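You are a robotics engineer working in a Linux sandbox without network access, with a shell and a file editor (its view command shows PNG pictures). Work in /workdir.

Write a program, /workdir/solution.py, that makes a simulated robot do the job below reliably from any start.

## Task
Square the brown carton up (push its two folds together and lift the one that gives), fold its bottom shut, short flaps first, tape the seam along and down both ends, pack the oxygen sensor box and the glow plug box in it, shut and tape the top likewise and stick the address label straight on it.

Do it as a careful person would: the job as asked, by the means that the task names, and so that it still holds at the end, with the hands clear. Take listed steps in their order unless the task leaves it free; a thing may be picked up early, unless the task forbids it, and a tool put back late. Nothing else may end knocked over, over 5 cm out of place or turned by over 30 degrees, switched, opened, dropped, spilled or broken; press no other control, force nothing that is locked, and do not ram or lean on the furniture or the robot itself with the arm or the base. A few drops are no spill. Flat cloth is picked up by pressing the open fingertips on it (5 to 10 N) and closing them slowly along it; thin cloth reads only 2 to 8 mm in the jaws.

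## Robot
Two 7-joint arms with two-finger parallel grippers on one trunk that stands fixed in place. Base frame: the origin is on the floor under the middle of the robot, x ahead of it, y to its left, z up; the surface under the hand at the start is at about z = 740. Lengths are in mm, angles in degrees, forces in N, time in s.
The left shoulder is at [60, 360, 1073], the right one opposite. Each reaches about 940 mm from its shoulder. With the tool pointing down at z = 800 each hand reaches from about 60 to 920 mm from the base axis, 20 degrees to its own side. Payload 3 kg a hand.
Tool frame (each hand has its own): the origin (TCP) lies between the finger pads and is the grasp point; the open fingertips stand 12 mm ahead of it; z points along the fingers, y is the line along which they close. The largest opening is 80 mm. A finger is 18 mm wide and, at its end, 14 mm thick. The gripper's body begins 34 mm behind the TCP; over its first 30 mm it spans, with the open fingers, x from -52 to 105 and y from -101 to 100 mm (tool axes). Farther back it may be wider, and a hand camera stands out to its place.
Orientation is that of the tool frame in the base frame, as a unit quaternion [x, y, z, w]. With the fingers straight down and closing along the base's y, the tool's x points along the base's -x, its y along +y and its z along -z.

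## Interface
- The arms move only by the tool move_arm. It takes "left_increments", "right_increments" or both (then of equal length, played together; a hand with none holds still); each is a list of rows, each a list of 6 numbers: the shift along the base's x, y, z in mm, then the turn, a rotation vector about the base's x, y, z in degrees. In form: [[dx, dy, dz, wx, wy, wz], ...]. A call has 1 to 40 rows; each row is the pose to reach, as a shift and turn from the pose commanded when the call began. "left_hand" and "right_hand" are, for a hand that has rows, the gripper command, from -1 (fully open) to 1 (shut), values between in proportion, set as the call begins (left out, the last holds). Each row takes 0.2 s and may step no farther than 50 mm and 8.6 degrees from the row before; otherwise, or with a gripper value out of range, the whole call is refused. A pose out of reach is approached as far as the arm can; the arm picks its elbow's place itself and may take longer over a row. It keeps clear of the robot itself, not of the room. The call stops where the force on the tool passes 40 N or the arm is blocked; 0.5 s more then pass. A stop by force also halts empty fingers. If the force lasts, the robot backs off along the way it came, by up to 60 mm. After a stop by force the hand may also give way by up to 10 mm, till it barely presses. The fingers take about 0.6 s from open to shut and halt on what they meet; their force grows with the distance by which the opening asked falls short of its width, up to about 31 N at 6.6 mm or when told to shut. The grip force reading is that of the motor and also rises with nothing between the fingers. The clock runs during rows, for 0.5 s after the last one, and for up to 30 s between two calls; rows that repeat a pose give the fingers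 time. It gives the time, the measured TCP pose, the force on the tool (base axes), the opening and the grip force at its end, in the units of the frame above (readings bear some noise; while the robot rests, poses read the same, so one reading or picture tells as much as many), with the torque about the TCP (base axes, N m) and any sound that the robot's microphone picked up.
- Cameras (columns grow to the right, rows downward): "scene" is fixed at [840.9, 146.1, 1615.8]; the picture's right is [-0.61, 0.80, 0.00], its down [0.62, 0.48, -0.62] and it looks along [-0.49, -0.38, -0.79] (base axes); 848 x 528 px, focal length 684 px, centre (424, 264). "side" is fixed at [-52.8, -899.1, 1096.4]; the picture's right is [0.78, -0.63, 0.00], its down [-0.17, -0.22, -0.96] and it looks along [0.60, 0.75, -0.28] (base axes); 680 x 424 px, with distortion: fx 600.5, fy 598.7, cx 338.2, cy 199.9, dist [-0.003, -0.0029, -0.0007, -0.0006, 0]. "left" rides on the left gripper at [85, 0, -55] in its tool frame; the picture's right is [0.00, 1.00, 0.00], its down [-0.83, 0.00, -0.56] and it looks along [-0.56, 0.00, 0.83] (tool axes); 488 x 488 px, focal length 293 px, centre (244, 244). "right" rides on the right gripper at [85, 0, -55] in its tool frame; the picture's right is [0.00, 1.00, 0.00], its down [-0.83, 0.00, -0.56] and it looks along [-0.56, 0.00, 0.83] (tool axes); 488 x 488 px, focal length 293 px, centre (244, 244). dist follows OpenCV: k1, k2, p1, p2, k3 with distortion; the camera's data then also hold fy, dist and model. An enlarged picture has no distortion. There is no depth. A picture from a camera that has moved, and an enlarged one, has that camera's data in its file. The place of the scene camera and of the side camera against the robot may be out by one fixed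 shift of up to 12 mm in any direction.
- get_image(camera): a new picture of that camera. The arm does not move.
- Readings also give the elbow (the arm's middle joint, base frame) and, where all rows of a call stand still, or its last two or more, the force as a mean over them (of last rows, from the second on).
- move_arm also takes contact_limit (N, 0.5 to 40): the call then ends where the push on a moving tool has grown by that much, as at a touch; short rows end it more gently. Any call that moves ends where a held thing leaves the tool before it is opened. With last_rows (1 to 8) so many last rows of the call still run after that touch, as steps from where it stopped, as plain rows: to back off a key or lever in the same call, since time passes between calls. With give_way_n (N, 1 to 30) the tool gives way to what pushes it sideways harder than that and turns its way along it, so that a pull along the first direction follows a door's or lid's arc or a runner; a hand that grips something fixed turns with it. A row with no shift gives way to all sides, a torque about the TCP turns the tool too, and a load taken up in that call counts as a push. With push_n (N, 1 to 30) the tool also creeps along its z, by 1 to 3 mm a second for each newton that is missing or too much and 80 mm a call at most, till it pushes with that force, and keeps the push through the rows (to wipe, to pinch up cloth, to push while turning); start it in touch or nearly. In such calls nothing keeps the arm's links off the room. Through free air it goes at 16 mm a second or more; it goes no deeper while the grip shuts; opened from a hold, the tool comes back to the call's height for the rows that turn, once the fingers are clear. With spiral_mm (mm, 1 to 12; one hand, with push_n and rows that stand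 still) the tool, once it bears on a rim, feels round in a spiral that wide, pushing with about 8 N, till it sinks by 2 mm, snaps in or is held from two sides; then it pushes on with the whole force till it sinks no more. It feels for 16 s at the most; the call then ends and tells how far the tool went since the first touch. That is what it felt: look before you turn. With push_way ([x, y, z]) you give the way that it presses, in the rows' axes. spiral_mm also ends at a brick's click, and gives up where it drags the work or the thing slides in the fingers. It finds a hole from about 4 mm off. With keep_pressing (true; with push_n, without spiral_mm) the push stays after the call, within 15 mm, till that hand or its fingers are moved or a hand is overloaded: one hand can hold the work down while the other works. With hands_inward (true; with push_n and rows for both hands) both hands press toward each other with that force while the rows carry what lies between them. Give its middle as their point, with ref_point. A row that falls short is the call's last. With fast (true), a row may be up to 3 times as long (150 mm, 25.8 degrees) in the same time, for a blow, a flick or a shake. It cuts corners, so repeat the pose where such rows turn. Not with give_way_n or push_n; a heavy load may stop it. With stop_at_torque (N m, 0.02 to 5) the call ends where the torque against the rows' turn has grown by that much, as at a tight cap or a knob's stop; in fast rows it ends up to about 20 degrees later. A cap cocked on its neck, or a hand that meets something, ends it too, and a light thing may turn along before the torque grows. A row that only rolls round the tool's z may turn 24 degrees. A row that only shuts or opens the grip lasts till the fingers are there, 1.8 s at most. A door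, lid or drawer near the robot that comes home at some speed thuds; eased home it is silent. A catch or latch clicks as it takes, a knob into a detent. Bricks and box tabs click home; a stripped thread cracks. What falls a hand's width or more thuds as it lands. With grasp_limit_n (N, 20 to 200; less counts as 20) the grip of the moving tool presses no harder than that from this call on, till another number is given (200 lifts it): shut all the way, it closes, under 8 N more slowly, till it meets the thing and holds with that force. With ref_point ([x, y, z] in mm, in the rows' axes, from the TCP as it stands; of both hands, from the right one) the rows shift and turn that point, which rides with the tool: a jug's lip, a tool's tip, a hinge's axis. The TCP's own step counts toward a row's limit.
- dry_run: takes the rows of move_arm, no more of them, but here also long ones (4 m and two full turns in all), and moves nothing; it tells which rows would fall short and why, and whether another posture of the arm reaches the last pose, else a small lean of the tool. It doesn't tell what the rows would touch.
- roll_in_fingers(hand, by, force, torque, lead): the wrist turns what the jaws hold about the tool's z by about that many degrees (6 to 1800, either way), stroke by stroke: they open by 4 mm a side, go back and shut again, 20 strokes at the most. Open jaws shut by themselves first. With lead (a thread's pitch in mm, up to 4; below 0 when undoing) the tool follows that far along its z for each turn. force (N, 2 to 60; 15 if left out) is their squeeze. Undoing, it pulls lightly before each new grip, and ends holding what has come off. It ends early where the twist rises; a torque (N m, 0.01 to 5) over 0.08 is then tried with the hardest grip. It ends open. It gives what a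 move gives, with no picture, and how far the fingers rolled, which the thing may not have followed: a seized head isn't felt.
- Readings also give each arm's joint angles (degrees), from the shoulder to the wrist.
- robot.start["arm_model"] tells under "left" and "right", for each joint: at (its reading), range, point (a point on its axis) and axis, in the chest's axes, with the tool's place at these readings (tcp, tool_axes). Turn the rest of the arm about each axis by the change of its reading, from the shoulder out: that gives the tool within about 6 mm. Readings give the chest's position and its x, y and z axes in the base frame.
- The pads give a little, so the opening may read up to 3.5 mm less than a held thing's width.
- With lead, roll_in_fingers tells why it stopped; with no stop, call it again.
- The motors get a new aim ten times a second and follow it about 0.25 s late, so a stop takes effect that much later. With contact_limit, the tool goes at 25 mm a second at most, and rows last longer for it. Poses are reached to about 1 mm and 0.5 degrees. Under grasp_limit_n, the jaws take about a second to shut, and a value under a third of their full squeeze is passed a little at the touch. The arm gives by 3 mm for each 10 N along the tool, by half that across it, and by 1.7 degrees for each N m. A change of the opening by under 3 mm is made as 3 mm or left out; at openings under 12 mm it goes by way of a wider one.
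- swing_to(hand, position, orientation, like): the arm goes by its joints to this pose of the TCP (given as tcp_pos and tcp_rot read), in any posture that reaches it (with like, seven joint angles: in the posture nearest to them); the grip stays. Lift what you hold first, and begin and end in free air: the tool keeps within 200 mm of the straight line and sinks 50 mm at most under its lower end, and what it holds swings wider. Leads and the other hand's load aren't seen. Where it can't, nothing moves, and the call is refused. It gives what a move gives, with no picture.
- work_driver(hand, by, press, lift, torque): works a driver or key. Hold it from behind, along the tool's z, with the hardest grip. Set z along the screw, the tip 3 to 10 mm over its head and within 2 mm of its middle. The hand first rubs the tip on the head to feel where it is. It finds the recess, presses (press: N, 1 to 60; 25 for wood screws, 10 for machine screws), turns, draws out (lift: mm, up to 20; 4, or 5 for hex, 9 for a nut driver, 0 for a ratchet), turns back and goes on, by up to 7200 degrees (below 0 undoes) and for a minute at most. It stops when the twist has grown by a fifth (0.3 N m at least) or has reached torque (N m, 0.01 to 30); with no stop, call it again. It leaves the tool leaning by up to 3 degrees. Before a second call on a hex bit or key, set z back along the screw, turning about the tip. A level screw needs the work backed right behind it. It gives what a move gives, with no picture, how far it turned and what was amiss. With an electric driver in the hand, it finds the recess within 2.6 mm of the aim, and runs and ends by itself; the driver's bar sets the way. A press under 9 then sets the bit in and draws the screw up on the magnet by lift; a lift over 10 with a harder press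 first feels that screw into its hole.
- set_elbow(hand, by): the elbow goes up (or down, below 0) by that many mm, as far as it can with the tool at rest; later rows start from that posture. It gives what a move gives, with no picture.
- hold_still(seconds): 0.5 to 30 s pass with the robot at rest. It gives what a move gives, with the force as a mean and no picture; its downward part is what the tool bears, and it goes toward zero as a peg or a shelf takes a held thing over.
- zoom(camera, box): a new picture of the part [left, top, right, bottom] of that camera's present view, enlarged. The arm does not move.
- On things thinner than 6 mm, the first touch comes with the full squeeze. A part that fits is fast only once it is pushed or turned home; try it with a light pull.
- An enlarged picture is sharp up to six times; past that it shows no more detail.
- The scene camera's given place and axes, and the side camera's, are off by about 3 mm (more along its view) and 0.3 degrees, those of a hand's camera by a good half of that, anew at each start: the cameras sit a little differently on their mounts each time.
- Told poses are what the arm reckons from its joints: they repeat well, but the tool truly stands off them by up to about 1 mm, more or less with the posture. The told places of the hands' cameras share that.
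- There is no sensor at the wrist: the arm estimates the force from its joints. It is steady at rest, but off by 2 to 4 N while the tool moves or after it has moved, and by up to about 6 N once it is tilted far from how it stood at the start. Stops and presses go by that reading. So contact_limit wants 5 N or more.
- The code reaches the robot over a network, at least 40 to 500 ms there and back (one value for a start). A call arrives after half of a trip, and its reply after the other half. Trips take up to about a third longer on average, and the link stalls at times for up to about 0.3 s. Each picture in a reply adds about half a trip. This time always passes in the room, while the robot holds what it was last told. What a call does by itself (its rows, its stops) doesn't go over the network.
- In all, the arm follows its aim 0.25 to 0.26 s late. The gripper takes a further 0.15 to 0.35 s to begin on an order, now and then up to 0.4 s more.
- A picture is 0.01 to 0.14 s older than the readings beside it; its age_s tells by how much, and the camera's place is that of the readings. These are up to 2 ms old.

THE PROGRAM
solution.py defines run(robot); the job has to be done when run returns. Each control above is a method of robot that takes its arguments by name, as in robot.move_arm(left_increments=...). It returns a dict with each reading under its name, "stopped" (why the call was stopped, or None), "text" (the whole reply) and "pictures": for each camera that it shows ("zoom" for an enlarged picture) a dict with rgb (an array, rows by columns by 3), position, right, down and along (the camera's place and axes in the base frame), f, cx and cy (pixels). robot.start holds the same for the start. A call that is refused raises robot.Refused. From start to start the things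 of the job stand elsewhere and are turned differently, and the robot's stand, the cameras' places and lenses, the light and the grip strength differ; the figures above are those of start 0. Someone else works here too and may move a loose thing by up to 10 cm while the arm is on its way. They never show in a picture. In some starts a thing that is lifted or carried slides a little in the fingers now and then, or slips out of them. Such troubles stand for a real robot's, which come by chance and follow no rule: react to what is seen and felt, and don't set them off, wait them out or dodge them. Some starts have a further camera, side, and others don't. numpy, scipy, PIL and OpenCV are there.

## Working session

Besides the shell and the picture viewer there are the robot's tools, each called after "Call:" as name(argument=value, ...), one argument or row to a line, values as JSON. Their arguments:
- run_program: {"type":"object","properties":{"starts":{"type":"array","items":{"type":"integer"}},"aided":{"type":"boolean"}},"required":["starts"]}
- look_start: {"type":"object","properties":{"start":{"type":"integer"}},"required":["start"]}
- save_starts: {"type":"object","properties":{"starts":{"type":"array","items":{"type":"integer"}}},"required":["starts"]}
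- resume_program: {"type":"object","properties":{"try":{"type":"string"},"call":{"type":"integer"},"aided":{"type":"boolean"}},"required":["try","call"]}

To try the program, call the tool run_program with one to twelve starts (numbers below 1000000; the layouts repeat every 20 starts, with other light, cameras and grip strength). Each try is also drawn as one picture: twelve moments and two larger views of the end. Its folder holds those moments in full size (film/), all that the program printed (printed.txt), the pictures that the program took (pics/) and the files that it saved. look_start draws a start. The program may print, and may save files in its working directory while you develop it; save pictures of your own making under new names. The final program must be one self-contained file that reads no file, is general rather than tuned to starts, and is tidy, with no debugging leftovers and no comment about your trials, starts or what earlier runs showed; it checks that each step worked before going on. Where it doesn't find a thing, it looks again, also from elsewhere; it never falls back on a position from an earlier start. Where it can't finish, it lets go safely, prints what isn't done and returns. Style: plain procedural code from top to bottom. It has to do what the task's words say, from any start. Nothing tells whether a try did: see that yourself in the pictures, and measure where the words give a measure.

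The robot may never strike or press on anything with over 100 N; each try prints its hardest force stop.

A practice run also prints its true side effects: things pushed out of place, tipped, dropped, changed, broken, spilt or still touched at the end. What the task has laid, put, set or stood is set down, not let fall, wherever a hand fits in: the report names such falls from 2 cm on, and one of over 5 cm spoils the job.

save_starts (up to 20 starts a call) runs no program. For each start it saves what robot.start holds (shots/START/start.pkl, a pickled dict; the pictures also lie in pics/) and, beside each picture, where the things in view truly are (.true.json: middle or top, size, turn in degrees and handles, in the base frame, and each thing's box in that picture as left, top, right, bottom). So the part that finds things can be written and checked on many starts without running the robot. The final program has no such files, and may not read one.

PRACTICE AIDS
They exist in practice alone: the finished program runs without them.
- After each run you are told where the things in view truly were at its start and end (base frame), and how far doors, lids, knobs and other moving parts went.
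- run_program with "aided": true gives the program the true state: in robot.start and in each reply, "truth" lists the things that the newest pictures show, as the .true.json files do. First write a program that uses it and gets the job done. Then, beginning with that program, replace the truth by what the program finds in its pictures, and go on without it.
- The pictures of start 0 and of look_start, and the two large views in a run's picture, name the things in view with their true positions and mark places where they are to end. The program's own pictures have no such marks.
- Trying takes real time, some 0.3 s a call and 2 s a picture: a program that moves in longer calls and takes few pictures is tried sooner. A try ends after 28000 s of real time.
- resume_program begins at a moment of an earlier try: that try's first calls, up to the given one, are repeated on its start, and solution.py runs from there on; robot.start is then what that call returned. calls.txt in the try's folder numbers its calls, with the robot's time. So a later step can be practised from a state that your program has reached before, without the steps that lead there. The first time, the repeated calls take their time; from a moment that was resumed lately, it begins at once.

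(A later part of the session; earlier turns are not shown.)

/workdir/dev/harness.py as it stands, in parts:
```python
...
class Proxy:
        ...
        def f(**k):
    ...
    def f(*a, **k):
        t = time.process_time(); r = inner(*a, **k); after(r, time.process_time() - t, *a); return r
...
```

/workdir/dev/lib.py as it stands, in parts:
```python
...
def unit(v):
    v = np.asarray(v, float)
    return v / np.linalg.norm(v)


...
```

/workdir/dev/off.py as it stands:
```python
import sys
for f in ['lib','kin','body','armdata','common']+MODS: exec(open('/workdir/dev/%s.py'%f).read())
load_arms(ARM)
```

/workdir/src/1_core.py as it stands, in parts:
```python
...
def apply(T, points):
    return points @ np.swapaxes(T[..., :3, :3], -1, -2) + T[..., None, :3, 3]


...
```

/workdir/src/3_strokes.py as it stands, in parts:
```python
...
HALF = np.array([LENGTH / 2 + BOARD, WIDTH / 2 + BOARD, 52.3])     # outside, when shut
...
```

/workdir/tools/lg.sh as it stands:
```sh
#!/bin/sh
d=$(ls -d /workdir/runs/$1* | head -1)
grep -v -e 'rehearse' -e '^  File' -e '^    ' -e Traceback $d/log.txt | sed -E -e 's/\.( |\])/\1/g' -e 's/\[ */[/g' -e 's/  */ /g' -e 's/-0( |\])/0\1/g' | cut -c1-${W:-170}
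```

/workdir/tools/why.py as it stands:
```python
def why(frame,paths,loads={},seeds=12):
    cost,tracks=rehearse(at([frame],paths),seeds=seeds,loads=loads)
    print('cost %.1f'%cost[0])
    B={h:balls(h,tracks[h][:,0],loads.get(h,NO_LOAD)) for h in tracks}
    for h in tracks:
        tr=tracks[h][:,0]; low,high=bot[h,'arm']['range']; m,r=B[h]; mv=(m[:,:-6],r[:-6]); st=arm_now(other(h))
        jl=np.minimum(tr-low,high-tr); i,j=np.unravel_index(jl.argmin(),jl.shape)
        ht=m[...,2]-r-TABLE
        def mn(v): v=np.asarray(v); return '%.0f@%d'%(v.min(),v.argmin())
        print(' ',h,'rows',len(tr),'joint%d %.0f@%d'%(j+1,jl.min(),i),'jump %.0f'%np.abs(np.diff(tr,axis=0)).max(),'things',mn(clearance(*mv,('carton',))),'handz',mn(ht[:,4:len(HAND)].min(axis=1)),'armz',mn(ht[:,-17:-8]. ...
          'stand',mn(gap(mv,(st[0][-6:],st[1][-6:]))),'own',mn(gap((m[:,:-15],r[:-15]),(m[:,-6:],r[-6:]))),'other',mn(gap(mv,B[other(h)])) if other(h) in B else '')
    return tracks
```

```bash
cd /workdir && cat dev/harness.py tools/build.py tools/tails.py tools/notes.sh tools/c.sh; ls runs/113_start21 | head -50
```

```text
# ---- development harness
import pickle, time, base64, traceback
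np.set_printoptions(precision=1, suppress=True, linewidth=200)
DEV = dict(calls=0, truth={})
class Proxy:
    def __init__(s, r): s.r = r; s.start = r.start; s.Refused = r.Refused
    def __getattr__(s, n):
        def f(**k):
            r = getattr(s.r, n)(**k)
            DEV['calls'] += 1
            DEV['fresh'] = [x['name'] for x in r.get('truth') or []]
            for x in r.get('truth') or []:
                old = DEV['truth'].get(x['name'])
                if old and x['name'] in (*BOXES, 'red tape gun', 'label feeder', 'leaflet') and not any(bot[h, 'busy'] for h in HANDS) and x['name'] not in world['packed'] and np.linalg.norm(np.subtract(old['centre'], x['centre'])) > 4:
                    log('note MOVED #%d' % DEV['calls'], x['name'], old['centre'], old['yaw'], '->', x['centre'], x['yaw'], x['tilt'])
                DEV['truth'][x['name']] = x
            skip = ('stops so far', 't:', 'left_', 'right_', 'chest', 'left joints allow', 'right joints allow', 'hardest press')
            e = [l[:150] for l in r['text'].split('\n') if l and not l.startswith(skip)] if n in ('move_arm', 'swing_to') else []
            if n in ('move_arm', 'swing_to'):
                log('  #%d %s L%s F%s o%.0f R%s F%s o%.1f %s' % (DEV['calls'], n[:5], np.round(r['left_tcp_pos']), np.round(r['left_force']), r['left_opening'], np.round(r['right_tcp_pos']), np.round(r['right_force']), r['right_opening'], e or ''), (np.round(r['right_joint angles']).astype(int).tolist(), own_gap(r), round(r['right_gripper_force'])) if bot['right', 'busy'] else '', near(r), short_truth() if VERBOSE else '')
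            return r
        return f
def log(*a):
    with open('log.txt', 'a') as f: print(*a, file=f)
import builtins
def say(*a):
    log(*a); builtins.print(*a)
def print(*a, file=None):
    builtins.print(*a, file=file) if file else log('note', *a)
def joints_text():
    return ' '.join('%s=%.0f' % (''.join(w[0] for w in n.split()[2:]), x['now']) for n, x in sorted(DEV['truth'].items()) if 'now' in x)
def true_carton():
    t = DEV['truth']; w = [t.get('brown carton' + k) for k in ('', ' back wall')]
    if not all(w): return ''
    return 'true front %s yaw %s tilt %s mid %s' % (w[0]['centre'], w[0]['yaw'], w[0]['tilt'], (np.array(w[0]['centre']) + w[1]['centre']) / 2)
def wrap(name, after):
    inner = globals()[name]
    def f(*a, **k):
        t = time.process_time(); r = inner(*a, **k); after(r, time.process_time() - t, *a); return r
    globals()[name] = f
def fig(T): return None if T is None else np.r_[T[:2, 3], azimuth(T)]
wrap('fit', lambda r, t, *a: log('  fit', r[0], 'q%.2f %.1fs' % (r[1], t)))
wrap('find_carton', lambda r, t, *a: log(' carton', world['stance'], fig(r), np.array(world['figures']), true_carton(), flaps_text()))
wrap('best_place', lambda r, t, *a: log(' place', fig(r), '%.0fs' % t))
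wrap('rehearse', lambda r, t, *a: log('  rehearse n%d best %.1f' % (len(r[0]), r[0].min())))
def after_survey(r, t, *a):
    log(' edge', world['edge'])
    for k, n in (('tape gun', 'red tape gun'), ('feeder', 'label feeder'), ('leaflet', 'leaflet'), *zip(BOXES, BOXES)):
        x = DEV['truth'].get(n, {}); log(' ', k, fig(world.get(k)), 'true', x.get('centre'), x.get('yaw'))
wrap('survey', after_survey)
def upgrade():
    world.setdefault('strips', {})
    for h in HANDS: bot[h, 'busy'] = bot[h, 'busy'] or None
    if 'gun rest' not in world:
        world['gun rest'] = 'plate down'
        for k in ('tape gun', 'home'):
            if world.get(k) is not None: world[k] = place(*figures_of(world[k]))
_find_carton = find_carton
def find_carton(*a):
    old = world['carton']; r = _find_carton(*a); d = np.linalg.norm(old[:3, 3] - r[:3, 3])
    if d > 20: log('note carton off by %.0f' % d)
    return r
_tc = tape_contrast
def tape_contrast(view, frame, along):
    r = _tc(view, frame, along)
    if r.max() > 0: log(' tape', view['hand'], ' '.join('%d' % k for k in 100 * r[::2 if len(r) > 10 else 1]))
    return r
wrap('is_taped', lambda r, t, *a: log('note taped', r))
wrap('find_label', lambda r, t, *a: log('note label', fig(r), DEV['truth'].get('address label', {}).get('centre'), DEV['truth'].get('address label', {}).get('yaw'), true_carton()))
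def run(robot):
    if STATE:
        b, w, DEV['calls'] = pickle.loads(base64.b64decode(STATE)); bot.update(b); world.update(w); upgrade(); bot['robot'] = Proxy(robot)
        if 'left_tcp_pos' in robot.start: bot['reply'] = robot.start
    else: begin(Proxy(robot))
    for i, (name, step) in list(enumerate(STEPS))[FIRST:LAST]:
        b = {k: v for k, v in bot.items() if k != 'robot'}; b['reply'] = {k: v for k, v in b['reply'].items() if k not in ('pictures', 'truth')}
        pickle.dump((b, world, DEV['calls']), open('state%d.pkl' % i, 'wb'))
        log('STEP', i, name, 'call', DEV['calls'], 't', bot['reply']['t'])
        try:
            (attempt(step) if RETRY else step())
        except Exception as e:
            say('FAILED', i, name, repr(e)[:150]); log(traceback.format_exc()); return
    b = {k: v for k, v in bot.items() if k != 'robot'}; b['reply'] = {k: v for k, v in b['reply'].items() if k not in ('pictures', 'truth')}
    pickle.dump((b, world, DEV['calls']), open('state%d.pkl' % (i + 1), 'wb'))
    if LAST > 50: let_go(); rest(*HANDS)
    import resource; say('DONE to', i, 'call', DEV['calls'], 'MB', resource.getrusage(0).ru_maxrss // 1024, 'cpu', int(time.process_time()))
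def enter(robot):
    b, w, DEV['calls'] = pickle.loads(base64.b64decode(STATE)); bot.update(b); world.update(w); upgrade(); bot['robot'] = Proxy(robot)
    if 'left_tcp_pos' in robot.start: bot['reply'] = robot.start
    else: call('hold_still', seconds=0.5)
    for h in HANDS: bot[h] = measured(h)
def show(tag='', names=('lw',)):
    t = DEV['truth'].get('brown carton', {})
    log(tag, 'front', t.get('centre'), t.get('yaw'), 'tilt', t.get('tilt'), [w for w in joints_text().split() if w.split('=')[0] in names])
def zoom_at(cam, at, size, name):
    v = call('get_image', camera=cam)['pictures'][cam]; c = project(v, np.array(at, float)); r = size * v['f'] / ((at - v['position']) @ v['along']) / 2
    z = call('zoom', camera=cam, box=[int(max(0, c[0] - r)), int(max(0, c[1] - r)), int(min(v['rgb'].shape[1], c[0] + r)), int(min(v['rgb'].shape[0], c[1] + r))])
    cv2.imwrite(name + '.png', z['pictures']['zoom']['rgb'][..., ::-1])

def near(r):
    g = gap(*[balls(h, np.array(r[h + '_joint angles']), bot[h, 'load']) for h in HANDS])
    return 'gap%.0f' % g if g < 40 else ''
def short_truth():
    name = {2: 'brown carton inside', 3: 'address label', 4: 'red tape gun'}.get(VERBOSE, 'brown carton')
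    t = DEV['truth'].get(name, {})
    text = '%s %s t%s ' % (np.array(t.get('centre', t.get('top', []))), t.get('yaw'), t.get('tilt')) + ' '.join(w for w in joints_text().split() if VERBOSE < 3 and w[:2] not in ('bw', 'rw') and abs(float(w.split('=')[1])) > 1.9 and abs(float(w.split('=')[1]) - 90) > 1.1)
    if name not in DEV['fresh']: text = '?' + text
    old, DEV['text'] = DEV.get('text'), text
    return '| ' + text if text != old else ''
def flaps_text():
    return ' '.join(w for w in joints_text().split() if w[:2] not in ('bw', 'rw') and abs(float(w.split('=')[1])) > 1 and abs(float(w.split('=')[1]) - 90) > 1.1)
FINDERS['tape gun'] = lambda v: find_gun(v)
wrap('find_gun', lambda r, t, *a: log(' gun', world.get('gun rest'), fig(r), DEV['truth'].get('red tape gun', {}).get('centre'), DEV['truth'].get('red tape gun', {}).get('yaw')))

def inspect_tape(height, tag='i'):
    f=raised(world['carton'],height)
    for k,(x,side,hands) in enumerate(((-123,azimuth(f)+180,['right']),(123,azimuth(f)+40,['left']))):
        h=hands[0]; target=apply(f,np.array([[x*0.8,0,40.]]))[0]
        def lay_out(o): return {h:[camera_pose(target,side+o[0],o[1],o[2])]}
        take_up(np.eye(4),lay_out(easiest([(a,b,c) for a in (0,-25,25,-50) for b in (50,40) for c in (260,330)],lay_out,ignore=())),ignore=())
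        jaws([h],80); v=photo(h); cv2.imwrite('%s%d.png'%(tag,k),v['rgb'][...,::-1])

_travel=travel
def travel(goals):
    direct=[[(h, goals[h]) for h in order] for order in itertools.permutations(goals)]
    r=max(room_on_way(l) for l in direct)
    if r<15: log('note direct room %.0f'%r)
    _travel(goals)

FINDERS['feeder'] = lambda v: find_feeder(v)
wrap('find_feeder', lambda r, t, *a: log(' feeder', fig(r), DEV['truth'].get('label feeder', {}).get('centre'), DEV['truth'].get('label feeder', {}).get('yaw')))

_chm=carton_has_moved
def carton_has_moved(view):
    mask = outline(view, STANCES[world['stance']][0](*world['figures']), world['carton'])
    inside = (cv2.erode(mask, np.ones((31, 31))) > 0) & view['seen']
    log('hover', view['hand'], world['stance'], inside.sum() // 1000, (view['colours']['table'] & inside).sum() // 1000)
    return _chm(view)
wrap('share', lambda r, t, *a: log('share', a[1], '%.2f' % r))

def own_gap(r):
    m, q = balls('right', np.array(r['right_joint angles']), bot['right', 'load'])
    return int(gap((m[:-15], q[:-15]), (m[-6:], q[-6:])))
_take_up = take_up
def take_up(frame, paths, **how):
    if len(paths.get('right', ())) > 25 and how.get('loads'):
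        t = rehearse(at([frame], paths), seeds=40, **how)[1]['right'][:, 0]; log('note model', t[[0, 8, 20, -9, -6]].round().astype(int).tolist())
    _take_up(frame, paths, **how)
"""build.py [from=RUN:STEP] [last=N] [retry=1] [verbose=1] [extra=file] | final"""
import sys,glob,base64,pickle,ast
o=dict(a.split('=') for a in sys.argv[1:] if '=' in a)
s=''.join(open(f).read() for f in sorted(glob.glob('/workdir/src/[0-9]*.py')))
if 'final' not in sys.argv:
    state,first='',0
    if 'from' in o:
        r,first=o['from'].split(':'); d=sorted(glob.glob("/workdir/runs/%s*"%r),key=len)[0]
        raw=open('%s/state%s.pkl'%(d,first),'rb').read(); state=base64.b64encode(raw).decode()
        print('resume',d.split('/')[-1],'call',pickle.loads(raw)[2])
    s+='\nSTATE=%r\nFIRST,LAST,RETRY,VERBOSE=%s,%s,%s,%s\n'%(state,first,o.get('last',99),o.get('retry',0),o.get('verbose',0))+open('/workdir/dev/harness.py').read()
    if 'extra' in o: s+=open(o['extra']).read()
ast.parse(s); open('/workdir/solution.py','w').write(s)
# tails.py out.png RUNGLOB... : rectified end walls (first | last) of each tape check
import re,json
exec(open('/workdir/tools/st.py').read())
def events(d):
    out=[]; f=None
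    for l in open(d+'/log.txt'):
        m=re.match(r' carton (bottom up|upright) \[([^]]*)\]',l)
        if m: f=place(*map(float,m.group(2).split()),RIM if m.group(1)=='bottom up' else HALF[2])
        if l.startswith('note taped'): out.append((f,l.split()[-1]))
    return out
tiles=[]
for g in A[1:]:
  for d in sorted(glob.glob('/workdir/runs/'+g)):
    if not glob.glob(d+'/log.txt'): continue
    js=[(j,json.load(open(j))) for j in sorted(glob.glob(d+'/pics/*.json'))]; used=set()
    for f,ok in events(d):
        t=apply(f,Z*HALF[2]).ravel(); pair=[]
        for hand,s in (('left',1),('right',-1)):
            c=[(j,v) for j,v in js if j.endswith(hand+'.json') and j not in used and abs(np.linalg.norm(t-v['position'])-380)<6 and unit(t-v['position'])@v['along']>0.96 and abs(unit(t-v['position'])@v['right'])<0.012]
            if not c: pair.append(np.zeros((105,105,3),np.uint8)); continue
            j,v=c[0]; used.add(j); v={k:np.array(x) if isinstance(x,list) else x for k,x in v.items()}; im=cv2.imread(j[:-4]+'png')
            dz,y=np.meshgrid(np.arange(0,70,2/3),np.arange(-35,35,2/3),indexing='ij')
            px=project(v,apply(f,np.stack(np.broadcast_arrays(s*HALF[0],y,HALF[2]-dz),-1))).astype(np.float32)
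            r=cv2.remap(im,px-0.5,None,cv2.INTER_LINEAR).astype(np.float32); r=np.clip((r/np.median(r[-15:].reshape(-1,3),axis=0)-1)*330+128,0,255).astype(np.uint8)
            for k in (20,40,60): r[int(k*1.5),:6]=255
            pair.append(r[:105,:105])
        T=np.hstack(pair+[np.zeros((105,4,3),np.uint8)]); cv2.putText(T,d.split('/')[-1].replace('start','')+('b' if f[2,3]>850 else 't')+ok[0],(8,102),0,0.4,(0,255,255),1); tiles.append(T)
n=6; tiles+=[np.zeros_like(tiles[0])]*(-len(tiles)%n)
cv2.imwrite(A[0],np.vstack([np.hstack(tiles[i:i+n]) for i in range(0,len(tiles),n)]))
#!/bin/bash
# notes.sh RUN : notes of each start of a batch
for d in runs/$1_start*; do r=$(basename $d); echo "== $r leant $(grep -c leant $d/log.txt)"; W=400 tools/lg.sh $r | awk '/^STEP/{st=$2} /^note/&&!/direct room/&&!/note model/&&!/taped True/&&!/label lies/&&!/note label/{print st": "$0}' | cut -c1-${W:-130} | uniq -c | head -${N:-12}; done
#!/bin/sh
# c.sh RUN FROM TO [width] [L|R]: log lines of these calls
W=400 /workdir/tools/lg.sh $1 | awk -v a=$2 -v b=$3 '/^ #/{n=substr($1,2)+0} n>=a&&n<=b' | sed -E 's/\| .*//; s/move_ //' | { case "$5" in L) sed -E 's/ R\[[^]]*\] F\[[^]]*\] o[.0-9]*//';; R) sed -E 's/L\[[^]]*\] F\[[^]]*\] o[.0-9]* //; s/\(\[[^]]*\], /(/';; *) cat;; esac; } | cut -c1-${4:-130} | head -70
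calls.txt
film
film.png
log.txt
pics
printed.txt
solution.py
state0.pkl
state1.pkl
state10.pkl
state11.pkl
state12.pkl
state13.pkl
state14.pkl
state15.pkl
state16.pkl
state17.pkl
state18.pkl
state19.pkl
state2.pkl
state3.pkl
state4.pkl
state5.pkl
state6.pkl
state7.pkl
state8.pkl
state9.pkl
```

```bash
cd /workdir && for s in 21 23 28 34; do echo == $s; grep -E "^STEP|^ carton" runs/113_start$s/log.txt | awk '/^STEP/{st=$2;next}{print st": "$0}' | sed -E 's/true front.*mid \[[^]]*\]//' | cut -c1-150 | awk -F: '$1>=5' | head -24; done 2>&1 | head -100
```

```text
== 21
5:  carton bottom up [ 419.8 -202.4   41.9] [90.5 89.2 -4.  -7.2  1.5]  bbf=-7 fbf=-6 lbf=98 rbf=98
6:  carton bottom up [ 417.9 -203.7   41.2] [89.3 95.  53.1 53.  -0.2]  bbf=53 fbf=53 lbf=98 rbf=98
6:  carton bottom up [ 426.2 -207.1   39.3] [89.  82.6 81.8 77.5 -2.7]  lbf=97 lw=92 rbf=98
7:  carton bottom up [ 426.  -206.8   39.4] [ 91.8 107.3  81.4  79.2  -2.6]  lbf=97 lw=92 rbf=98
7:  carton bottom up [ 459.8 -180.4   11.2] [108.3  99.6  78.1  80.5  -2.5]  btf=2 lbf=97 lw=92 rbf=98
7:  carton on end [ 459.2 -176.8    8.4] []  lbf=96 lw=92 rbf=97
8:  carton upright [ 509.8 -169.4   10.7] [0.6 0.4 1.4 1.  2.4]  lbf=96 lw=92 rbf=95
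10:  carton upright [ 526.  -193.9   42.2] [ -2.1   1.6 -10.5 -11.3   1.6]  btf=-11 ftf=-11 lbf=93 lw=92 rbf=94
11:  carton upright [ 526.1 -194.7   42.3] [ -2.1   1.9 -10.7 -11.    1.5]  btf=-11 ftf=-11 lbf=93 lw=92 rbf=94
12:  carton upright [ 526.3 -194.8   42.4] [ -2.1   1.8 -10.5 -11.2   1.5]  btf=-11 ftf=-11 lbf=93 lw=92 rbf=94
12:  carton upright [ 528.2 -192.8   42.1] [ 81.3 104.8 -10.4 -11.2   2.6]  btf=-11 ftf=-11 lbf=93 ltf=98 lw=92 rbf=94 rtf=98
13:  carton upright [ 549.9 -190.1   28. ] [ 88.2 100.2  -5.2  -5.7   2.7]  btf=-6 ftf=-6 lbf=93 ltf=98 lw=92 rbf=94 rtf=98
14:  carton upright [ 549.3 -190.3   28. ] [95.5 99.8 55.9 56.   2.4]  btf=53 ftf=53 lbf=93 ltf=98 lw=92 rbf=94 rtf=98
14:  carton upright [ 554.4 -190.2   29.7] [87.2 87.6 81.3 81.2  2.3]  lbf=93 ltf=98 lw=92 rbf=94 rtf=98
15:  carton shut [ 554.9 -190.1   29. ] []  lbf=93 ltf=98 lw=92 rbf=94 rtf=98
15:  carton shut [ 560.5 -193.2   33.8] []  lbf=93 ltf=98 lw=92 rbf=94 rtf=98
== 23
5:  carton bottom up [ 421.6 -207.5   42.4] [94.3 91.2 -5.8 -5.2  0.8]  bbf=-6 fbf=-7 lbf=98 rbf=97
6:  carton bottom up [ 421.9 -210.    41.8] [94.5 98.5 55.  56.1  1.5]  bbf=53 fbf=53 lbf=98 rbf=97
6:  carton bottom up [ 430.1 -211.6   40.2] [88.5 82.7 86.5 89.  -1.6]  lbf=98 lw=92 rbf=97
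7:  carton bottom up [ 430.2 -211.2   40.1] [81.5 90.8 53.6 86.1 -2.1]  lbf=98 lw=92 rbf=97
7:  carton bottom up [ 449.1 -183.3   18.5] [113.5 102.6  81.7  70.1  -1.9]  lbf=98 lw=92 rbf=97
7:  carton on end [ 450.4 -183.1   16.5] []  lbf=96 lw=92 rbf=96
8:  carton upright [ 497.2 -164.6   19.6] [-0.2  2.8  3.6  2.7  3.2]  lbf=94 lw=92 rbf=94
10:  carton upright [ 553.5 -166.1   43.1] [  4.3   2.4  -9.4 -10.1   2.5]  btf=-11 ftf=-11 lbf=94 lw=92 rbf=93
11:  carton upright [ 553.8 -167.5   43.1] [  1.3   0.7 -10.7  -9.8   2.6]  btf=-11 ftf=-11 lbf=94 lw=92 rbf=93
12:  carton upright [ 554.2 -167.    43.2] [  1.5   0.2 -10.4  -9.9   2.9]  btf=-11 ftf=-11 lbf=94 lw=92 rbf=93
12:  carton upright [ 555.7 -166.1   43. ] [103.9 103.4 -10.8  -9.5   3.1]  btf=-11 ftf=-11 lbf=94 ltf=98 lw=92 rbf=93 rtf=98
13:  carton upright [ 560.5 -168.    24.9] [82.8 92.2 -3.7 -4.   2.3]  btf=-6 ftf=-6 lbf=94 ltf=98 lw=92 rbf=93 rtf=97
14:  carton upright [ 560.3 -168.3   25.3] [92.1 96.6 57.1 56.2  3. ]  btf=53 ftf=53 lbf=94 ltf=98 lw=92 rbf=93 rtf=97
14:  carton upright [ 566.1 -168.9   27.8] [85.6 87.7 86.7 88.2  3. ]  lbf=94 ltf=98 lw=92 rbf=93 rtf=97
15:  carton shut [ 567.9 -168.4   27. ] []  lbf=94 ltf=98 lw=92 rbf=93 rtf=97
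15:  carton shut [ 568.  -168.    32.6] []  lbf=94 ltf=98 lw=92 rbf=93 rtf=97
== 28
5:  carton bottom up [ 405.9 -189.5   44.8] [94.5 85.5 -7.1 -5.3  0.7]  bbf=-6 fbf=-7 lbf=97 rbf=97
6:  carton bottom up [ 405.  -188.4   44.2] [ 93.8 134.2  54.4  56.5   2.6]  bbf=52 fbf=53 lbf=97 lw=88 rbf=97
6:  carton bottom up [ 413.  -191.1   42.1] [ 88.4  86.5  84.4 101.1  -1.1]  lbf=97 lw=92 rbf=97
7:  carton bottom up [ 412.6 -191.3   42. ] [ 92.1  98.5  85.2 102.1  -1.6]  lbf=97 lw=92 rbf=97
7:  carton bottom up [ 427.3 -153.     6.5] [ 96.  104.3  86.4  84.8  -0.9]  ftf=2 lbf=97 lw=92 rbf=97
7:  carton on end [ 429.2 -155.4    3.2] []  lbf=95 lw=92 rbf=96
8:  carton upright [ 478.2 -149.7    4.8] [-0.4  0.7  2.6  0.3  1.6]  lbf=93 lw=92 rbf=95
10:  carton upright [ 459.3 -277.    57.9] [  3.2  -1.3 -11.3 -11.1   1.3]  btf=-12 ftf=-12 lbf=93 lw=92 rbf=94
11:  carton upright [ 459.4 -277.2   58. ] [  3.2  -1.3 -11.2 -11.    1.4]  btf=-12 ftf=-12 lbf=93 lw=92 rbf=94
12:  carton upright [ 459.  -277.5   57.8] [  3.1  -1.3 -11.1 -11.2   1.2]  btf=-12 ftf=-12 lbf=93 lw=92 rbf=93
12:  carton upright [ 458.4 -277.6   57.5] [ 95.3 110.4 -11.4 -11.1   1.3]  btf=-12 ftf=-12 lbf=93 ltf=96 lw=92 rbf=93 rtf=97
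13:  carton upright [ 429.6 -177.7   51.3] [26.8 70.5 -6.2 -5.8  2. ]  btf=-6 ftf=-6 lbf=93 ltf=96 lw=92 rbf=93 rtf=97
14:  carton upright [ 429.1 -175.7   51.4] [116.7 128.3  54.8  56.    2.2]  btf=53 ftf=53 lbf=93 ltf=96 lw=92 rbf=93 rtf=97
14:  carton upright [ 430.4 -175.8   51.7] [84.2 87.  88.6 87.7  2.1]  lbf=93 ltf=96 lw=92 rbf=93 rtf=97
15:  carton shut [ 430.2 -175.8   51.4] []  lbf=93 ltf=96 lw=92 rbf=93 rtf=97
15:  carton shut [ 458.8 -180.3   55.1] []  lbf=93 ltf=96 lw=92 rbf=93 rtf=97
== 34
5:  carton bottom up [ 587.6 -204.8   11.9] [43.7 63.7 -4.8 -3.4  1. ]  bbf=-6 fbf=-6 lbf=97 rbf=96
6:  carton bottom up [ 586.3 -203.4   11.8] [95.2 87.4 51.7 55.5  1.9]  bbf=52 fbf=52 lbf=97 rbf=96
6:  carton bottom up [ 592.1 -212.5    9.9] [100.2  94.2 101.5  88.1  -1.5]  lbf=97 lw=92 rbf=96
6:  carton bottom up [ 598.9 -210.8    9.8] [101.3  84.4 101.1  81.9  -1.2]  lbf=97 lw=92 rbf=96
7:  carton bottom up [ 599.6 -210.8    9.8] [ 81.2  96.4 100.7  82.1  -1.6]  lbf=97 lw=92 rbf=96
7:  carton bottom up [ 599.4 -210.3    9.8] [ 95.   94.6 107.5  81.7  -1.5]  lbf=97 lw=92 rbf=96
7:  carton on end [ 597.7 -214.5    9.7] []  lbf=95 lw=92 rbf=95
8:  carton upright [ 648.1 -205.2   13.4] [ 0.8 -0.1 -1.1  0.6  2.6]  lbf=94 lw=92 rbf=93
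10:  carton upright [ 598.  -177.3   78.7] [  1.4   0.7 -12.5 -11.4   1.9]  btf=-11 ftf=-11 lbf=93 lw=92 rbf=92
11:  carton upright [ 598.2 -177.6   78.8] [  1.6   1.2 -13.  -11.2   2. ]  btf=-11 ftf=-11 lbf=93 lw=92 rbf=92
12:  carton upright [ 597.7 -177.2   78.8] [  2.2   0.9 -12.4 -11.9   2.2]  btf=-11 ftf=-11 lbf=93 lw=92 rbf=92
12:  carton upright [ 598.6 -178.2   78.4] [103.2  99.5 -12.8 -11.6   2. ]  btf=-11 ftf=-11 lbf=93 ltf=97 lw=92 rbf=92 rtf=97
13:  carton upright [ 598.9 -179.9   16.1] [11.7 21.6 -3.9 -5.1  2.1]  btf=-6 ftf=-5 lbf=93 ltf=97 lw=92 rbf=92 rtf=96
14:  carton upright [ 598.7 -179.3   15.5] [93.5 99.4 53.7 52.6  2.9]  btf=52 ftf=52 lbf=93 ltf=97 lw=92 rbf=92 rtf=96
14:  carton upright [ 601.3 -180.4   17. ] [92.1 88.5 71.1 77.5  2.9]  lbf=92 ltf=97 lw=92 rbf=92 rtf=96
15:  carton shut [ 600.5 -180.4   16.5] []  lbf=92 ltf=97 lw=92 rbf=92 rtf=96
15:  carton shut [ 610.9 -178.3   36.4] []  lbf=92 ltf=97 lw=92 rbf=92 rtf=96
```

```bash
cd /workdir && for d in runs/112_start* runs/113_start*; do echo -n "$d: "; grep -E "^STEP|^ carton" $d/log.txt | awk '/^STEP/{st=$2;next}{m="90"; for(i=1;i<=NF;i++) if($i ~ /^lw=/) m=substr($i,4); if(st>=2 && m!=last) printf "%s:%s ", st, m; last=m}'; echo; done; grep -n "camera=1" runs/112_start20/solution.py | head; diff <(sed -n '/^def taping()/,/^def taping_paths/p' runs/112_start20/solution.py) <(sed -n '/^def taping()/,/^def taping_paths/p' src/3_strokes.py)
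```

```text
runs/112_start20: 
runs/112_start27: 
runs/112_start29: 6:88 
runs/112_start32: 
runs/112_start34: 4:88 4:90 
runs/112_start37: 
runs/112_start38: 
runs/112_start39: 2:90 
runs/113_start21: 6:92 
runs/113_start23: 2:90 6:92 
runs/113_start24: 2:90 6:92 
runs/113_start26: 6:92 
runs/113_start28: 6:88 6:92 
runs/113_start30: 6:92 
runs/113_start34: 6:92 
runs/113_start38: 6:92 
595:def holding(x, height, y=0.0, camera=180.0, lean=0.0):
668:def packing(floor, camera=1, hand='left'):
```

```bash
cd /workdir && cat out/own6.py; cat tools/st.py; grep -A6 -B3 "taped False" runs/113_start34/log.txt | cut -c1-200
```

```text
exec(open('/workdir/tools/st.py').read())
import multiprocessing as mp
base=taping
P=[(420,-205,44),(420,-240,42),(410,-215,48),(440,-180,48),(400,-165,54),(450,-130,48)]
def one(cand):
    c,lean,mw=cand
    state('112_start39',5)
    def tp():
        t=base()
        for k in ('start','astride','hold'): t[k]=([(*t[k][0][0],0,c,lean)],t[k][1])
        t['make way']=([(-90,45,0,c,lean),(-90,90,220,mw)],[]); return t
    globals()['taping']=tp
    F=np.array([place(*p) for p in P])
    return cand,rehearse(at(raised(F,RIM),taping_paths()),loads={'right':GUN_LOAD},seeds=8)[0].round(1)
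with mp.Pool(2) as p:
    for r in p.map(one,list(itertools.product((155,168,180,192),(-12,0,12),(110,))),1): print(*r)
state('112_start39',5)
for p in P[1:4]: print(p); why(raised(place(*p),RIM),taping_paths(),{'right':GUN_LOAD})
import sys; A=sys.argv[1:]; sys.argv=['x']
exec(open('/workdir/tools/off.py').read()); exec(open('/workdir/tools/why.py').read())
def state(run,k):
    b,w,n=pickle.load(open(glob.glob('/workdir/runs/%s/state%d.pkl'%(run,k))[0],'rb')); bot.update(b); world.clear(); world.update(w); bot['failures']=0
def fig(T): return np.r_[T[:2,3],azimuth(T)].round()
def scene():
    print('carton',fig(world['carton']),world['stance'],'edge',np.round(world['edge'],2),*[(k[:4],fig(world[k]).tolist()) for k in FINDERS if k in world])
 tape right 71 68 66 67 65 65 64 66 67 64 64 64 62 64 62 62 61 60 58 59 55 18 0
 tape right 0 0 0 0 0 0
 tape left 24 20 19 19 19 19
note taped False
  rehearse n1 best 0.1
  #224 swing L[ 443. -146. 1094.] F[ 0.  1. -0.] o80 R[ 713. -602. 1001.] F[-1.  0.  1.] o80.0    
  #225 move_ L[ 443. -146. 1094.] F[ 0.  0. -0.] o80 R[ 713. -601. 1001.] F[-1.  0.  1.] o80.0    
  #226 move_ L[ 443. -146. 1094.] F[ 0.  0. -0.] o80 R[ 713. -601. 1001.] F[-1.  0.  1.] o80.0    
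  #227 move_ L[ 443. -146. 1094.] F[ 0.  0. -0.] o80 R[ 713. -601. 1001.] F[-1.  0.  1.] o80.0    
  fit [ 746.  -576.    14.3] q0.61 0.3s
```

```bash
cd /workdir && grep -E "^ tape|taped" runs/113_start34/log.txt | cut -c1-120; grep -n "STEP [67]" runs/113_start34/log.txt; tools/c.sh 113_start34 168 186 200 R
```

```text
 tape left 67 65 65 64 65 64 66 66 66 69 68 69 71 72 72 72 73 72 73 73 74 36 2
 tape right 71 68 66 67 65 65 64 66 67 64 64 64 62 64 62 62 61 60 58 59 55 18 0
 tape right 0 0 0 0 0 0
 tape left 24 20 19 19 19 19
note taped False
 tape left 68 66 65 66 65 65 66 67 68 68 68 69 71 72 72 73 73 75 74 72 73 74 76
 tape right 70 68 65 65 66 65 64 66 66 64 63 63 64 63 61 62 61 59 57 57 53 53 50
 tape right 8 8 8 8 7 8
 tape left 20 17 17 17 16 15
note taped True
 tape left 69 69 70 71 70 71 72 71 72 70 70 71 70 69 67 65 62 61 60 62 62 64 64
 tape right 17 22 31 37 43 49 53 57 60 62 64 67 67 69 67 67 68 68 70 68 68 67 69
 tape left 12 9 8 8 8 8
 tape right 22 21 18 17 18 18
note taped True
237:STEP 6 tape the bottom call 158 t 424.6
413:STEP 7 turn the carton on end call 282 t 713.9
 #169 R[712 -604 841] F[0 0 1] o80.0 
 fit [744 -579.7 13 ] q0.68 1.2s
 fit [589.5 -614.5 192.4] q0.99 1.0s
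 fit [719.6 -583.1 30.6] q0.41 1.4s
 fit [713.5 -593.3 24.7] q0.43 1.3s
 gun plate down [744 -579.7 13 ] [743.0, -581.0, 769.0] 12.0
 #171 R[711 -604 770] F[0 0 1] o80.0 
 #172 R[710 -604 771] F[-2 -1 6] o22.1 
 #173 R[711 -604 771] F[-2 0 4] o22.1 
 #174 R[711 -604 1000] F[0 0 -5] o22.1 (399, 40) 
note model [[-2, 49, 2, 40, 71, 102, 87], [-1, 37, -1, 74, 70, 95, 66], [-2, 2, -3, 124, 69, 91, 39], [-11, -33, -17, 174, 63, 90, -27], [-18, -20, -5, 170, 69, 91, -36]]
 #175 swing R[818 -376 1083] F[0 1 -4] o22.1 (465, 40) 
 #176 swing R[782 -164 1239] F[0 1 -4] o22.1 (493, 40) 
 #177 swing R[782 -164 1240] F[0 1 -4] o22.1 (493, 40) gap39 
 #178 R[781 -165 1240] F[0 0 -4] o22.1 (493, 40) gap35 
hover left bottom up 248 0
 #180 R[781 -165 1240] F[0 0 -4] o22.1 (493, 40) 
 #181 R[781 -165 1240] F[0 0 -3] o22.1 (493, 40) 
 #182 R[765 -169 1063] F[0 0 -5] o22.1 (467, 40) 
 #183 R[734 -175 1128] F[1 0 -5] o22.1 (454, 40) 
 #184 R[734 -175 1126] F[1 0 -4] o22.1 (454, 40) 
 #185 R[734 -174 1124] F[0 0 -4] o22.1 (453, 40) 
 #186 R[734 -174 1122] F[0 0 -4] o22.1 (453, 40) 
```

```bash
cd /workdir && python3 - <<'E'
import re
s=open('tools/tails.py').read()
a=s.index("        t=apply(f,Z*HALF[2])"); b=s.index("            dz,y=")
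s=s[:a]+'''        t=apply(f,Z*HALF[2]).ravel(); pair=[]
        for s in (1,-1):
            c=[(j,v) for j,v in js if j.endswith(('left.json','right.json')) and j not in used and abs(np.linalg.norm(t-v['position'])-330)<6 and abs(unit(t-v['position'])@v['right'])<0.012 and 0.5<unit(v['position']-t)[2]<0.7 and (v['position']-t)@f[:3,0]*s>150]
            if not c: pair.append(np.zeros((105,105,3),np.uint8)); continue
            j,v=c[0]; used.add(j); v={k:np.array(x) if isinstance(x,list) else x for k,x in v.items()}; im=cv2.imread(j[:-4]+'png')
'''+s[b:]
open('tools/tails.py','w').write(s)
E
python3 tools/tails.py out/t.png '113_*'
```

```text
(no output)
```

View /workdir/out/t.png

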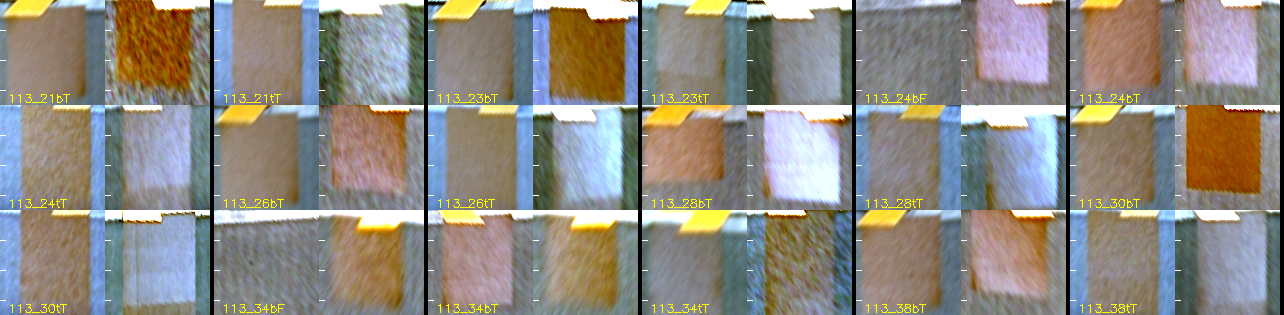

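```bash
cd /workdir && tools/c.sh 113_start34 183 212 170 R | cut -c1-110; echo; grep -n "STEP [67]\|taped" runs/113_start24/log.txt; grep -E "^ tape" runs/113_start24/log.txt | head -4
```

```text
 #183 R[734 -175 1128] F[1 0 -5] o22.1 (454, 40) 
 #184 R[734 -175 1126] F[1 0 -4] o22.1 (454, 40) 
 #185 R[734 -174 1124] F[0 0 -4] o22.1 (453, 40) 
 #186 R[734 -174 1122] F[0 0 -4] o22.1 (453, 40) 
 #187 R[734 -174 1121] F[0 0 -4] o22.1 (453, 40) 
 #188 R[734 -175 1120] F[1 0 1] o22.1 (453, 40) 
 #189 R[734 -175 1120] F[1 0 4] o22.1 (453, 40) 
 #190 R[703 -181 1118] F[1 0 4] o22.1 ['heard: rip'] (436, 41) 
 #191 R[672 -187 1115] F[1 1 5] o22.1 ['heard: rip'] (418, 40) gap38 
 #192 R[672 -188 1115] F[1 1 6] o22.1 (418, 40) 
 #193 R[619 -199 1121] F[1 0 8] o22.1 ['heard: rip'] (380, 40) 
 #194 R[556 -212 1123] F[2 1 7] o22.1 ['heard: rip, rip'] (331, 40) 
 #195 R[489 -226 1117] F[1 -1 4] o22.1 ['heard: rip'] (266, 40) 
 #196 R[489 -226 1117] F[1 0 5] o22.1 (266, 40) gap34 
 #197 R[489 -226 1117] F[1 -1 5] o22.1 (266, 40) 
 #198 R[450 -234 1115] F[-1 -1 6] o22.1 ['heard: rip'] (228, 40) 
 #199 R[412 -243 1112] F[1 -1 2] o21.9 ['heard: rip'] (192, 40) 
 #200 R[303 -265 1010] F[-6 -1 -3] o22.1 ['heard: rip'] (26, 40) 
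 #201 R[302 -265 973] F[-9 -2 -2] o22.1 ['heard: rip'] (41, 40) 
 #202 R[377 -250 1051] F[-3 -2 -4] o22.2 ['heard: rip, snap'] (141, 40) 
 #203 R[367 -251 1170] F[0 -1 -5] o22.1 (143, 40) 
note direct room -6
 #204 swing R[483 -514 1205] F[-1 1 -4] o22.1 (302, 40) 
 #205 swing R[710 -604 1000] F[-1 0 -3] o22.1 (398, 40) 
 #206 R[711 -604 1001] F[0 0 -3] o22.1 (399, 40) 
 #207 R[711 -604 792] F[-1 0 -3] o22.1 (401, 40) 
 #208 R[711 -605 771] F[-1 0 -1] o22.1 ["stopped in row 10 (right hand): the force on the tool changed by as m
 #209 R[711 -604 771] F[-1 0 0] o55.9 (405, 0) 
 #210 R[710 -604 840] F[-1 0 1] o55.9 
 #211 R[710 -603 1001] F[0 0 0] o80.0 
 fit [746.8 -575.9 14.4] q0.62 0.4s
 fit [720.8 -626.6 232.1] q0.41 0.4s
 fit [728.8 -585.3 33.1] q0.52 0.4s
 fit [732.9 -583.9 33.5] q0.53 0.4s
 gun plate down [746.8 -575.9 14.4] [744.0, -579.0, 769.0] 13.0

239:STEP 6 tape the bottom call 160 t 448.5
336:note taped False
489:note taped True
490:STEP 7 turn the carton on end call 330 t 847.2
839:note taped True
 tape left 75 71 72 73 69 68 70 73 70 69 67 64 64 63 62 61 60 7 0 0 0 0 1
 tape right 6 9 11 18 28 33 37 41 44 47 49 53 55 57 58 60 63 34 0 0 0 0 0
 tape left 0 0 0 0 0 0
 tape right 12 13 13 13 14 13
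```

```bash
cd /workdir && tools/c.sh 113_start34 180 184 170 | cut -c1-150; echo; grep -n "note model" runs/113_start34/log.txt | cut -c1-30; tools/c.sh 113_start34 236 250 170 | cut -c1-150; grep -E "^ carton" runs/113_start34/log.txt | sed -n 7,11p | cut -c1-220
```

```text
 #180 L[498 -222 968] F[0 0 6] o80 R[781 -165 1240] F[0 0 -4] o22.1 ([-3, 49, 4, 41, 70, 102, 87], 493, 40) 
 #181 L[499 -222 941] F[0 1 11] o14 R[781 -165 1240] F[0 0 -3] o22.1 ([-3, 49, 4, 41, 70, 102, 87], 493, 40) 
 #182 L[499 -222 941] F[0 1 11] o14 R[765 -169 1063] F[0 0 -5] o22.1 ([-3, 45, 3, 69, 68, 93, 64], 467, 40) 
 #183 L[499 -222 941] F[-1 1 13] o14 R[734 -175 1128] F[1 0 -5] o22.1 ([-4, 34, 4, 77, 68, 94, 66], 454, 40) 
 #184 L[499 -222 941] F[-1 1 12] o14 R[734 -175 1126] F[1 0 -4] o22.1 ([-4, 34, 4, 77, 68, 94, 66], 454, 40) 

266:note model [[-2, 49, 2, 40
351:note model [[-9, 50, 16, 4
714:note model [[0, 57, 4, 38,
 #236 swing L[443 -146 1094] F[-2 1 0] o80 R[789 -181 1240] F[0 0 -4] o22.1 ([-8, 50, 15, 40, 61, 98, 88], 493, 39) 
 #237 swing L[503 -228 1026] F[-2 0 0] o80 R[788 -180 1240] F[0 0 -4] o22.1 ([-8, 50, 15, 41, 62, 98, 88], 493, 40) gap31 
 #238 L[504 -227 1027] F[-1 0 0] o80 R[789 -180 1240] F[0 0 -4] o22.1 ([-9, 50, 15, 41, 62, 98, 88], 493, 40) gap31 
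hover left bottom up 243 0
 #240 L[504 -228 967] F[-2 0 1] o80 R[788 -180 1240] F[0 0 -4] o22.1 ([-9, 50, 15, 41, 62, 98, 88], 493, 40) 
 #241 L[505 -228 941] F[-1 2 9] o14 R[788 -180 1240] F[0 0 -4] o22.1 ([-9, 50, 15, 41, 62, 98, 88], 493, 40) 
 #242 L[505 -228 941] F[-1 1 8] o14 R[771 -183 1063] F[0 0 -4] o22.1 ([-11, 46, 14, 69, 62, 89, 66], 467, 40) 
 #243 L[503 -229 941] F[-4 0 8] o14 R[741 -188 1127] F[0 0 -4] o22.1 ['heard: rip, rip, rip'] ([-13, 36, 15, 77, 63, 90, 68], 454, 40) 
 #244 L[503 -229 941] F[-4 0 8] o14 R[741 -188 1126] F[0 0 -4] o22.1 ([-13, 36, 15, 77, 63, 90, 68], 454, 40) 
 #245 L[503 -229 941] F[-4 0 8] o14 R[740 -188 1124] F[0 0 -4] o22.1 ([-13, 36, 15, 78, 63, 90, 67], 453, 40) 
 #246 L[503 -229 941] F[-4 0 8] o14 R[740 -188 1122] F[0 0 -4] o22.1 ([-13, 36, 15, 78, 63, 90, 67], 453, 40) 
 #247 L[503 -229 941] F[-4 0 8] o14 R[741 -188 1121] F[0 0 -2] o22.1 ([-13, 36, 15, 78, 63, 90, 67], 453, 40) 
 #248 L[503 -229 941] F[-4 0 8] o14 R[741 -188 1121] F[1 0 3] o22.1 ([-13, 36, 15, 78, 63, 90, 67], 453, 39) 
 #249 L[503 -229 941] F[-3 0 8] o14 R[740 -188 1121] F[1 0 5] o22.1 ([-13, 36, 15, 78, 63, 90, 67], 453, 40) 
 #250 L[503 -229 941] F[-3 0 8] o14 R[710 -193 1118] F[2 0 6] o22.1 ['heard: rip'] ([-14, 30, 14, 86, 63, 91, 67], 436, 40) 
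 carton bottom up [ 618.1 -165.9   73.1] [ 90.9  88.6  -8.  -10.5   0.8] true front [536.0, -142.0, 876.0] yaw -107.0 tilt 90 mid [ 619.  -167.5  876. ] bbf=-11 fbf=-12 lbf=97 rbf=96
 carton bottom up [ 587.6 -204.8   11.9] [43.7 63.7 -4.8 -3.4  1. ] true front [573.0, -120.0, 876.0] yaw -168.0 tilt 90 mid [ 589.5 -205.5  876. ] bbf=-6 fbf=-6 lbf=97 rbf=96
 carton bottom up [ 586.3 -203.4   11.8] [95.2 87.4 51.7 55.5  1.9] true front [573.0, -119.0, 876.0] yaw -168.0 tilt 90 mid [ 588.5 -204.5  876. ] bbf=52 fbf=52 lbf=97 rbf=96
 carton bottom up [ 592.1 -212.5    9.9] [100.2  94.2 101.5  88.1  -1.5] true front [577.0, -128.0, 876.0] yaw -170.0 tilt 90 mid [ 594.5 -213.   876. ] lbf=97 lw=92 rbf=96
 carton bottom up [ 598.9 -210.8    9.8] [101.3  84.4 101.1  81.9  -1.2] true front [584.0, -127.0, 876.0] yaw -171.0 tilt 90 mid [ 601.5 -212.   876. ] lbf=97 lw=92 rbf=96
```

```bash
cd /workdir && tools/c.sh 113_start24 180 205 170 | cut -c1-150;  grep -E "^ carton" runs/113_start24/log.txt | sed -n 8,12p | cut -c1-220
```

```text
 #181 L[344 -255 968] F[-1 -2 4] o80 R[549 -52 1240] F[-2 -3 -2] o21.8 ([-6, 21, 23, 84, 57, 111, 68], 404, 36) 
 #182 L[344 -255 940] F[0 0 10] o13 R[549 -52 1240] F[-2 -3 -2] o21.8 ([-6, 21, 23, 84, 57, 111, 68], 404, 36) 
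 #183 L[344 -255 940] F[0 0 10] o13 R[537 -64 1063] F[-3 -3 -3] o21.8 ([-5, 26, 21, 100, 51, 100, 50], 377, 36) 
 #184 L[342 -256 941] F[-1 -1 10] o13 R[515 -87 1128] F[-2 -2 -2] o21.8 ([-8, 17, 20, 103, 53, 106, 53], 352, 36) 
 #185 L[342 -256 941] F[-2 -1 11] o13 R[515 -86 1126] F[-2 -2 -2] o21.8 ([-8, 17, 20, 103, 53, 106, 53], 353, 35) 
 #186 L[342 -256 941] F[-1 -2 10] o13 R[515 -86 1124] F[-2 -2 -2] o21.8 ([-8, 17, 20, 103, 53, 106, 53], 353, 36) 
 #187 L[342 -256 941] F[-1 -2 10] o13 R[514 -86 1122] F[-2 -2 -2] o21.8 ([-8, 17, 20, 103, 53, 106, 52], 352, 37) 
 #188 L[342 -256 941] F[-2 -1 10] o13 R[514 -87 1120] F[-2 -1 -2] o21.8 ([-8, 17, 20, 103, 53, 106, 52], 351, 36) 
 #189 L[342 -256 941] F[-2 -1 10] o13 R[515 -86 1118] F[-1 -2 -1] o21.8 ([-8, 18, 20, 103, 53, 105, 52], 352, 36) 
 #190 L[342 -256 941] F[-1 -2 10] o13 R[514 -86 1117] F[-1 -1 2] o21.8 ([-8, 18, 20, 104, 53, 105, 52], 351, 36) 
 #191 L[342 -256 941] F[-1 -2 10] o13 R[515 -86 1117] F[-1 -1 8] o21.8 ([-7, 18, 20, 103, 53, 105, 52], 352, 36) 
 #192 L[342 -256 941] F[-1 -1 10] o13 R[493 -109 1116] F[-2 -1 6] o21.8 ([-9, 14, 19, 109, 52, 107, 52], 324, 36) 
 #193 L[342 -256 941] F[-1 -1 10] o13 R[470 -131 1112] F[0 -1 8] o21.8 ['heard: rip'] ([-10, 10, 18, 113, 50, 109, 53], 299, 36) gap39 
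 #194 L[188 -99 1031] F[-1 -1 0] o14 R[470 -131 1112] F[-1 -1 7] o21.8 ([-10, 10, 18, 113, 50, 109, 53], 299, 36) 
 #195 L[188 -99 1032] F[0 -1 0] o14 R[432 -169 1118] F[-1 -1 9] o21.8 ['heard: rip'] ([-13, 2, 16, 122, 50, 111, 41], 251, 36) gap40 
 #196 L[188 -99 1032] F[-1 0 -1] o14 R[386 -215 1120] F[-1 -3 10] o21.8 ['heard: rip'] ([-16, -8, 12, 132, 48, 114, 25], 201, 36) gap38 
 #197 L[188 -99 1032] F[0 -2 -1] o14 R[339 -263 1114] F[2 0 5] o21.8 ['heard: rip, rip'] ([-19, -15, 6, 141, 44, 117, 8], 160, 36) gap37 
 #198 L[462 -123 964] F[-2 0 0] o14 R[339 -263 1114] F[1 -1 6] o21.8 ([-19, -15, 6, 141, 44, 117, 8], 160, 36) gap32 
 #199 L[462 -123 943] F[-4 -1 10] o14 R[339 -263 1114] F[1 -2 6] o21.8 ([-19, -15, 6, 141, 44, 117, 8], 160, 36) gap39 
 #200 L[462 -124 943] F[-3 -2 9] o14 R[311 -291 1112] F[0 -2 6] o21.8 ['heard: rip'] ([-21, -18, 3, 144, 40, 119, 3], 132, 36) 
 #201 L[462 -124 943] F[-4 -1 10] o14 R[282 -318 1109] F[0 -2 5] o21.8 ['heard: rip'] ([-23, -21, -1, 148, 35, 121, -3], 108, 36) 
 #202 L[465 -121 943] F[2 3 9] o13 R[203 -398 1005] F[-8 -10 -2] o22.2 ['heard: rip'] ([-25, -7, -19, 156, 18, 114, -61], 28, 36) 
 #203 L[465 -120 943] F[3 4 9] o13 R[203 -397 973] F[-8 -12 -2] o22.2 ['heard: rip'] ([-24, -1, -19, 156, 19, 109, -66], 36, 36) 
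 #204 L[464 -121 943] F[2 2 9] o13 R[257 -344 1049] F[-3 -6 -3] o22.6 ['heard: snap'] ([-20, -16, -9, 153, 29, 114, -19], 70, 36) 
 #205 L[424 -84 1054] F[-1 0 -1] o14 R[250 -350 1169] F[-1 -5 -3] o22.2 ([-25, -28, -6, 144, 31, 132, 0], 90, 36) 
note direct room -20
 carton bottom up [ 409.4 -191.7   44.5] [90.7 83.9 -6.7 -5.4  0.2] true front [349.0, -133.0, 876.0] yaw -136.0 tilt 90 mid [ 410.  -194.5  876. ] bbf=-6 fbf=-7 lbf=97 rbf=98
 carton bottom up [ 407.2 -191.    44.9] [86.8 97.1 53.3 53.7 -0.2] true front [348.0, -131.0, 876.0] yaw -135.0 tilt 90 mid [ 408.5 -193.5  876. ] bbf=52 fbf=53 lbf=97 rbf=98
 carton bottom up [ 421.8 -203.7   43.6] [98.3 88.6 84.8 87.4 -1.2] true front [360.0, -142.0, 876.0] yaw -137.0 tilt 90 mid [ 421.5 -203.   876. ] lbf=97 lw=92 rbf=98
 carton bottom up [ 423.3 -199.2   42.7] [114.1 103.4  82.4  70.   -1.6] true front [363.0, -140.0, 876.0] yaw -138.0 tilt 90 mid [ 424.5 -201.5  876. ] lbf=97 lw=92 rbf=98
 carton bottom up [ 423.2 -199.1   43. ] [ 95.5 107.8  80.   87.4  -2.6] true front [363.0, -140.0, 876.0] yaw -138.0 tilt 90 mid [ 424.5 -201.5  876. ] lbf=97 lw=92 rbf=98
```

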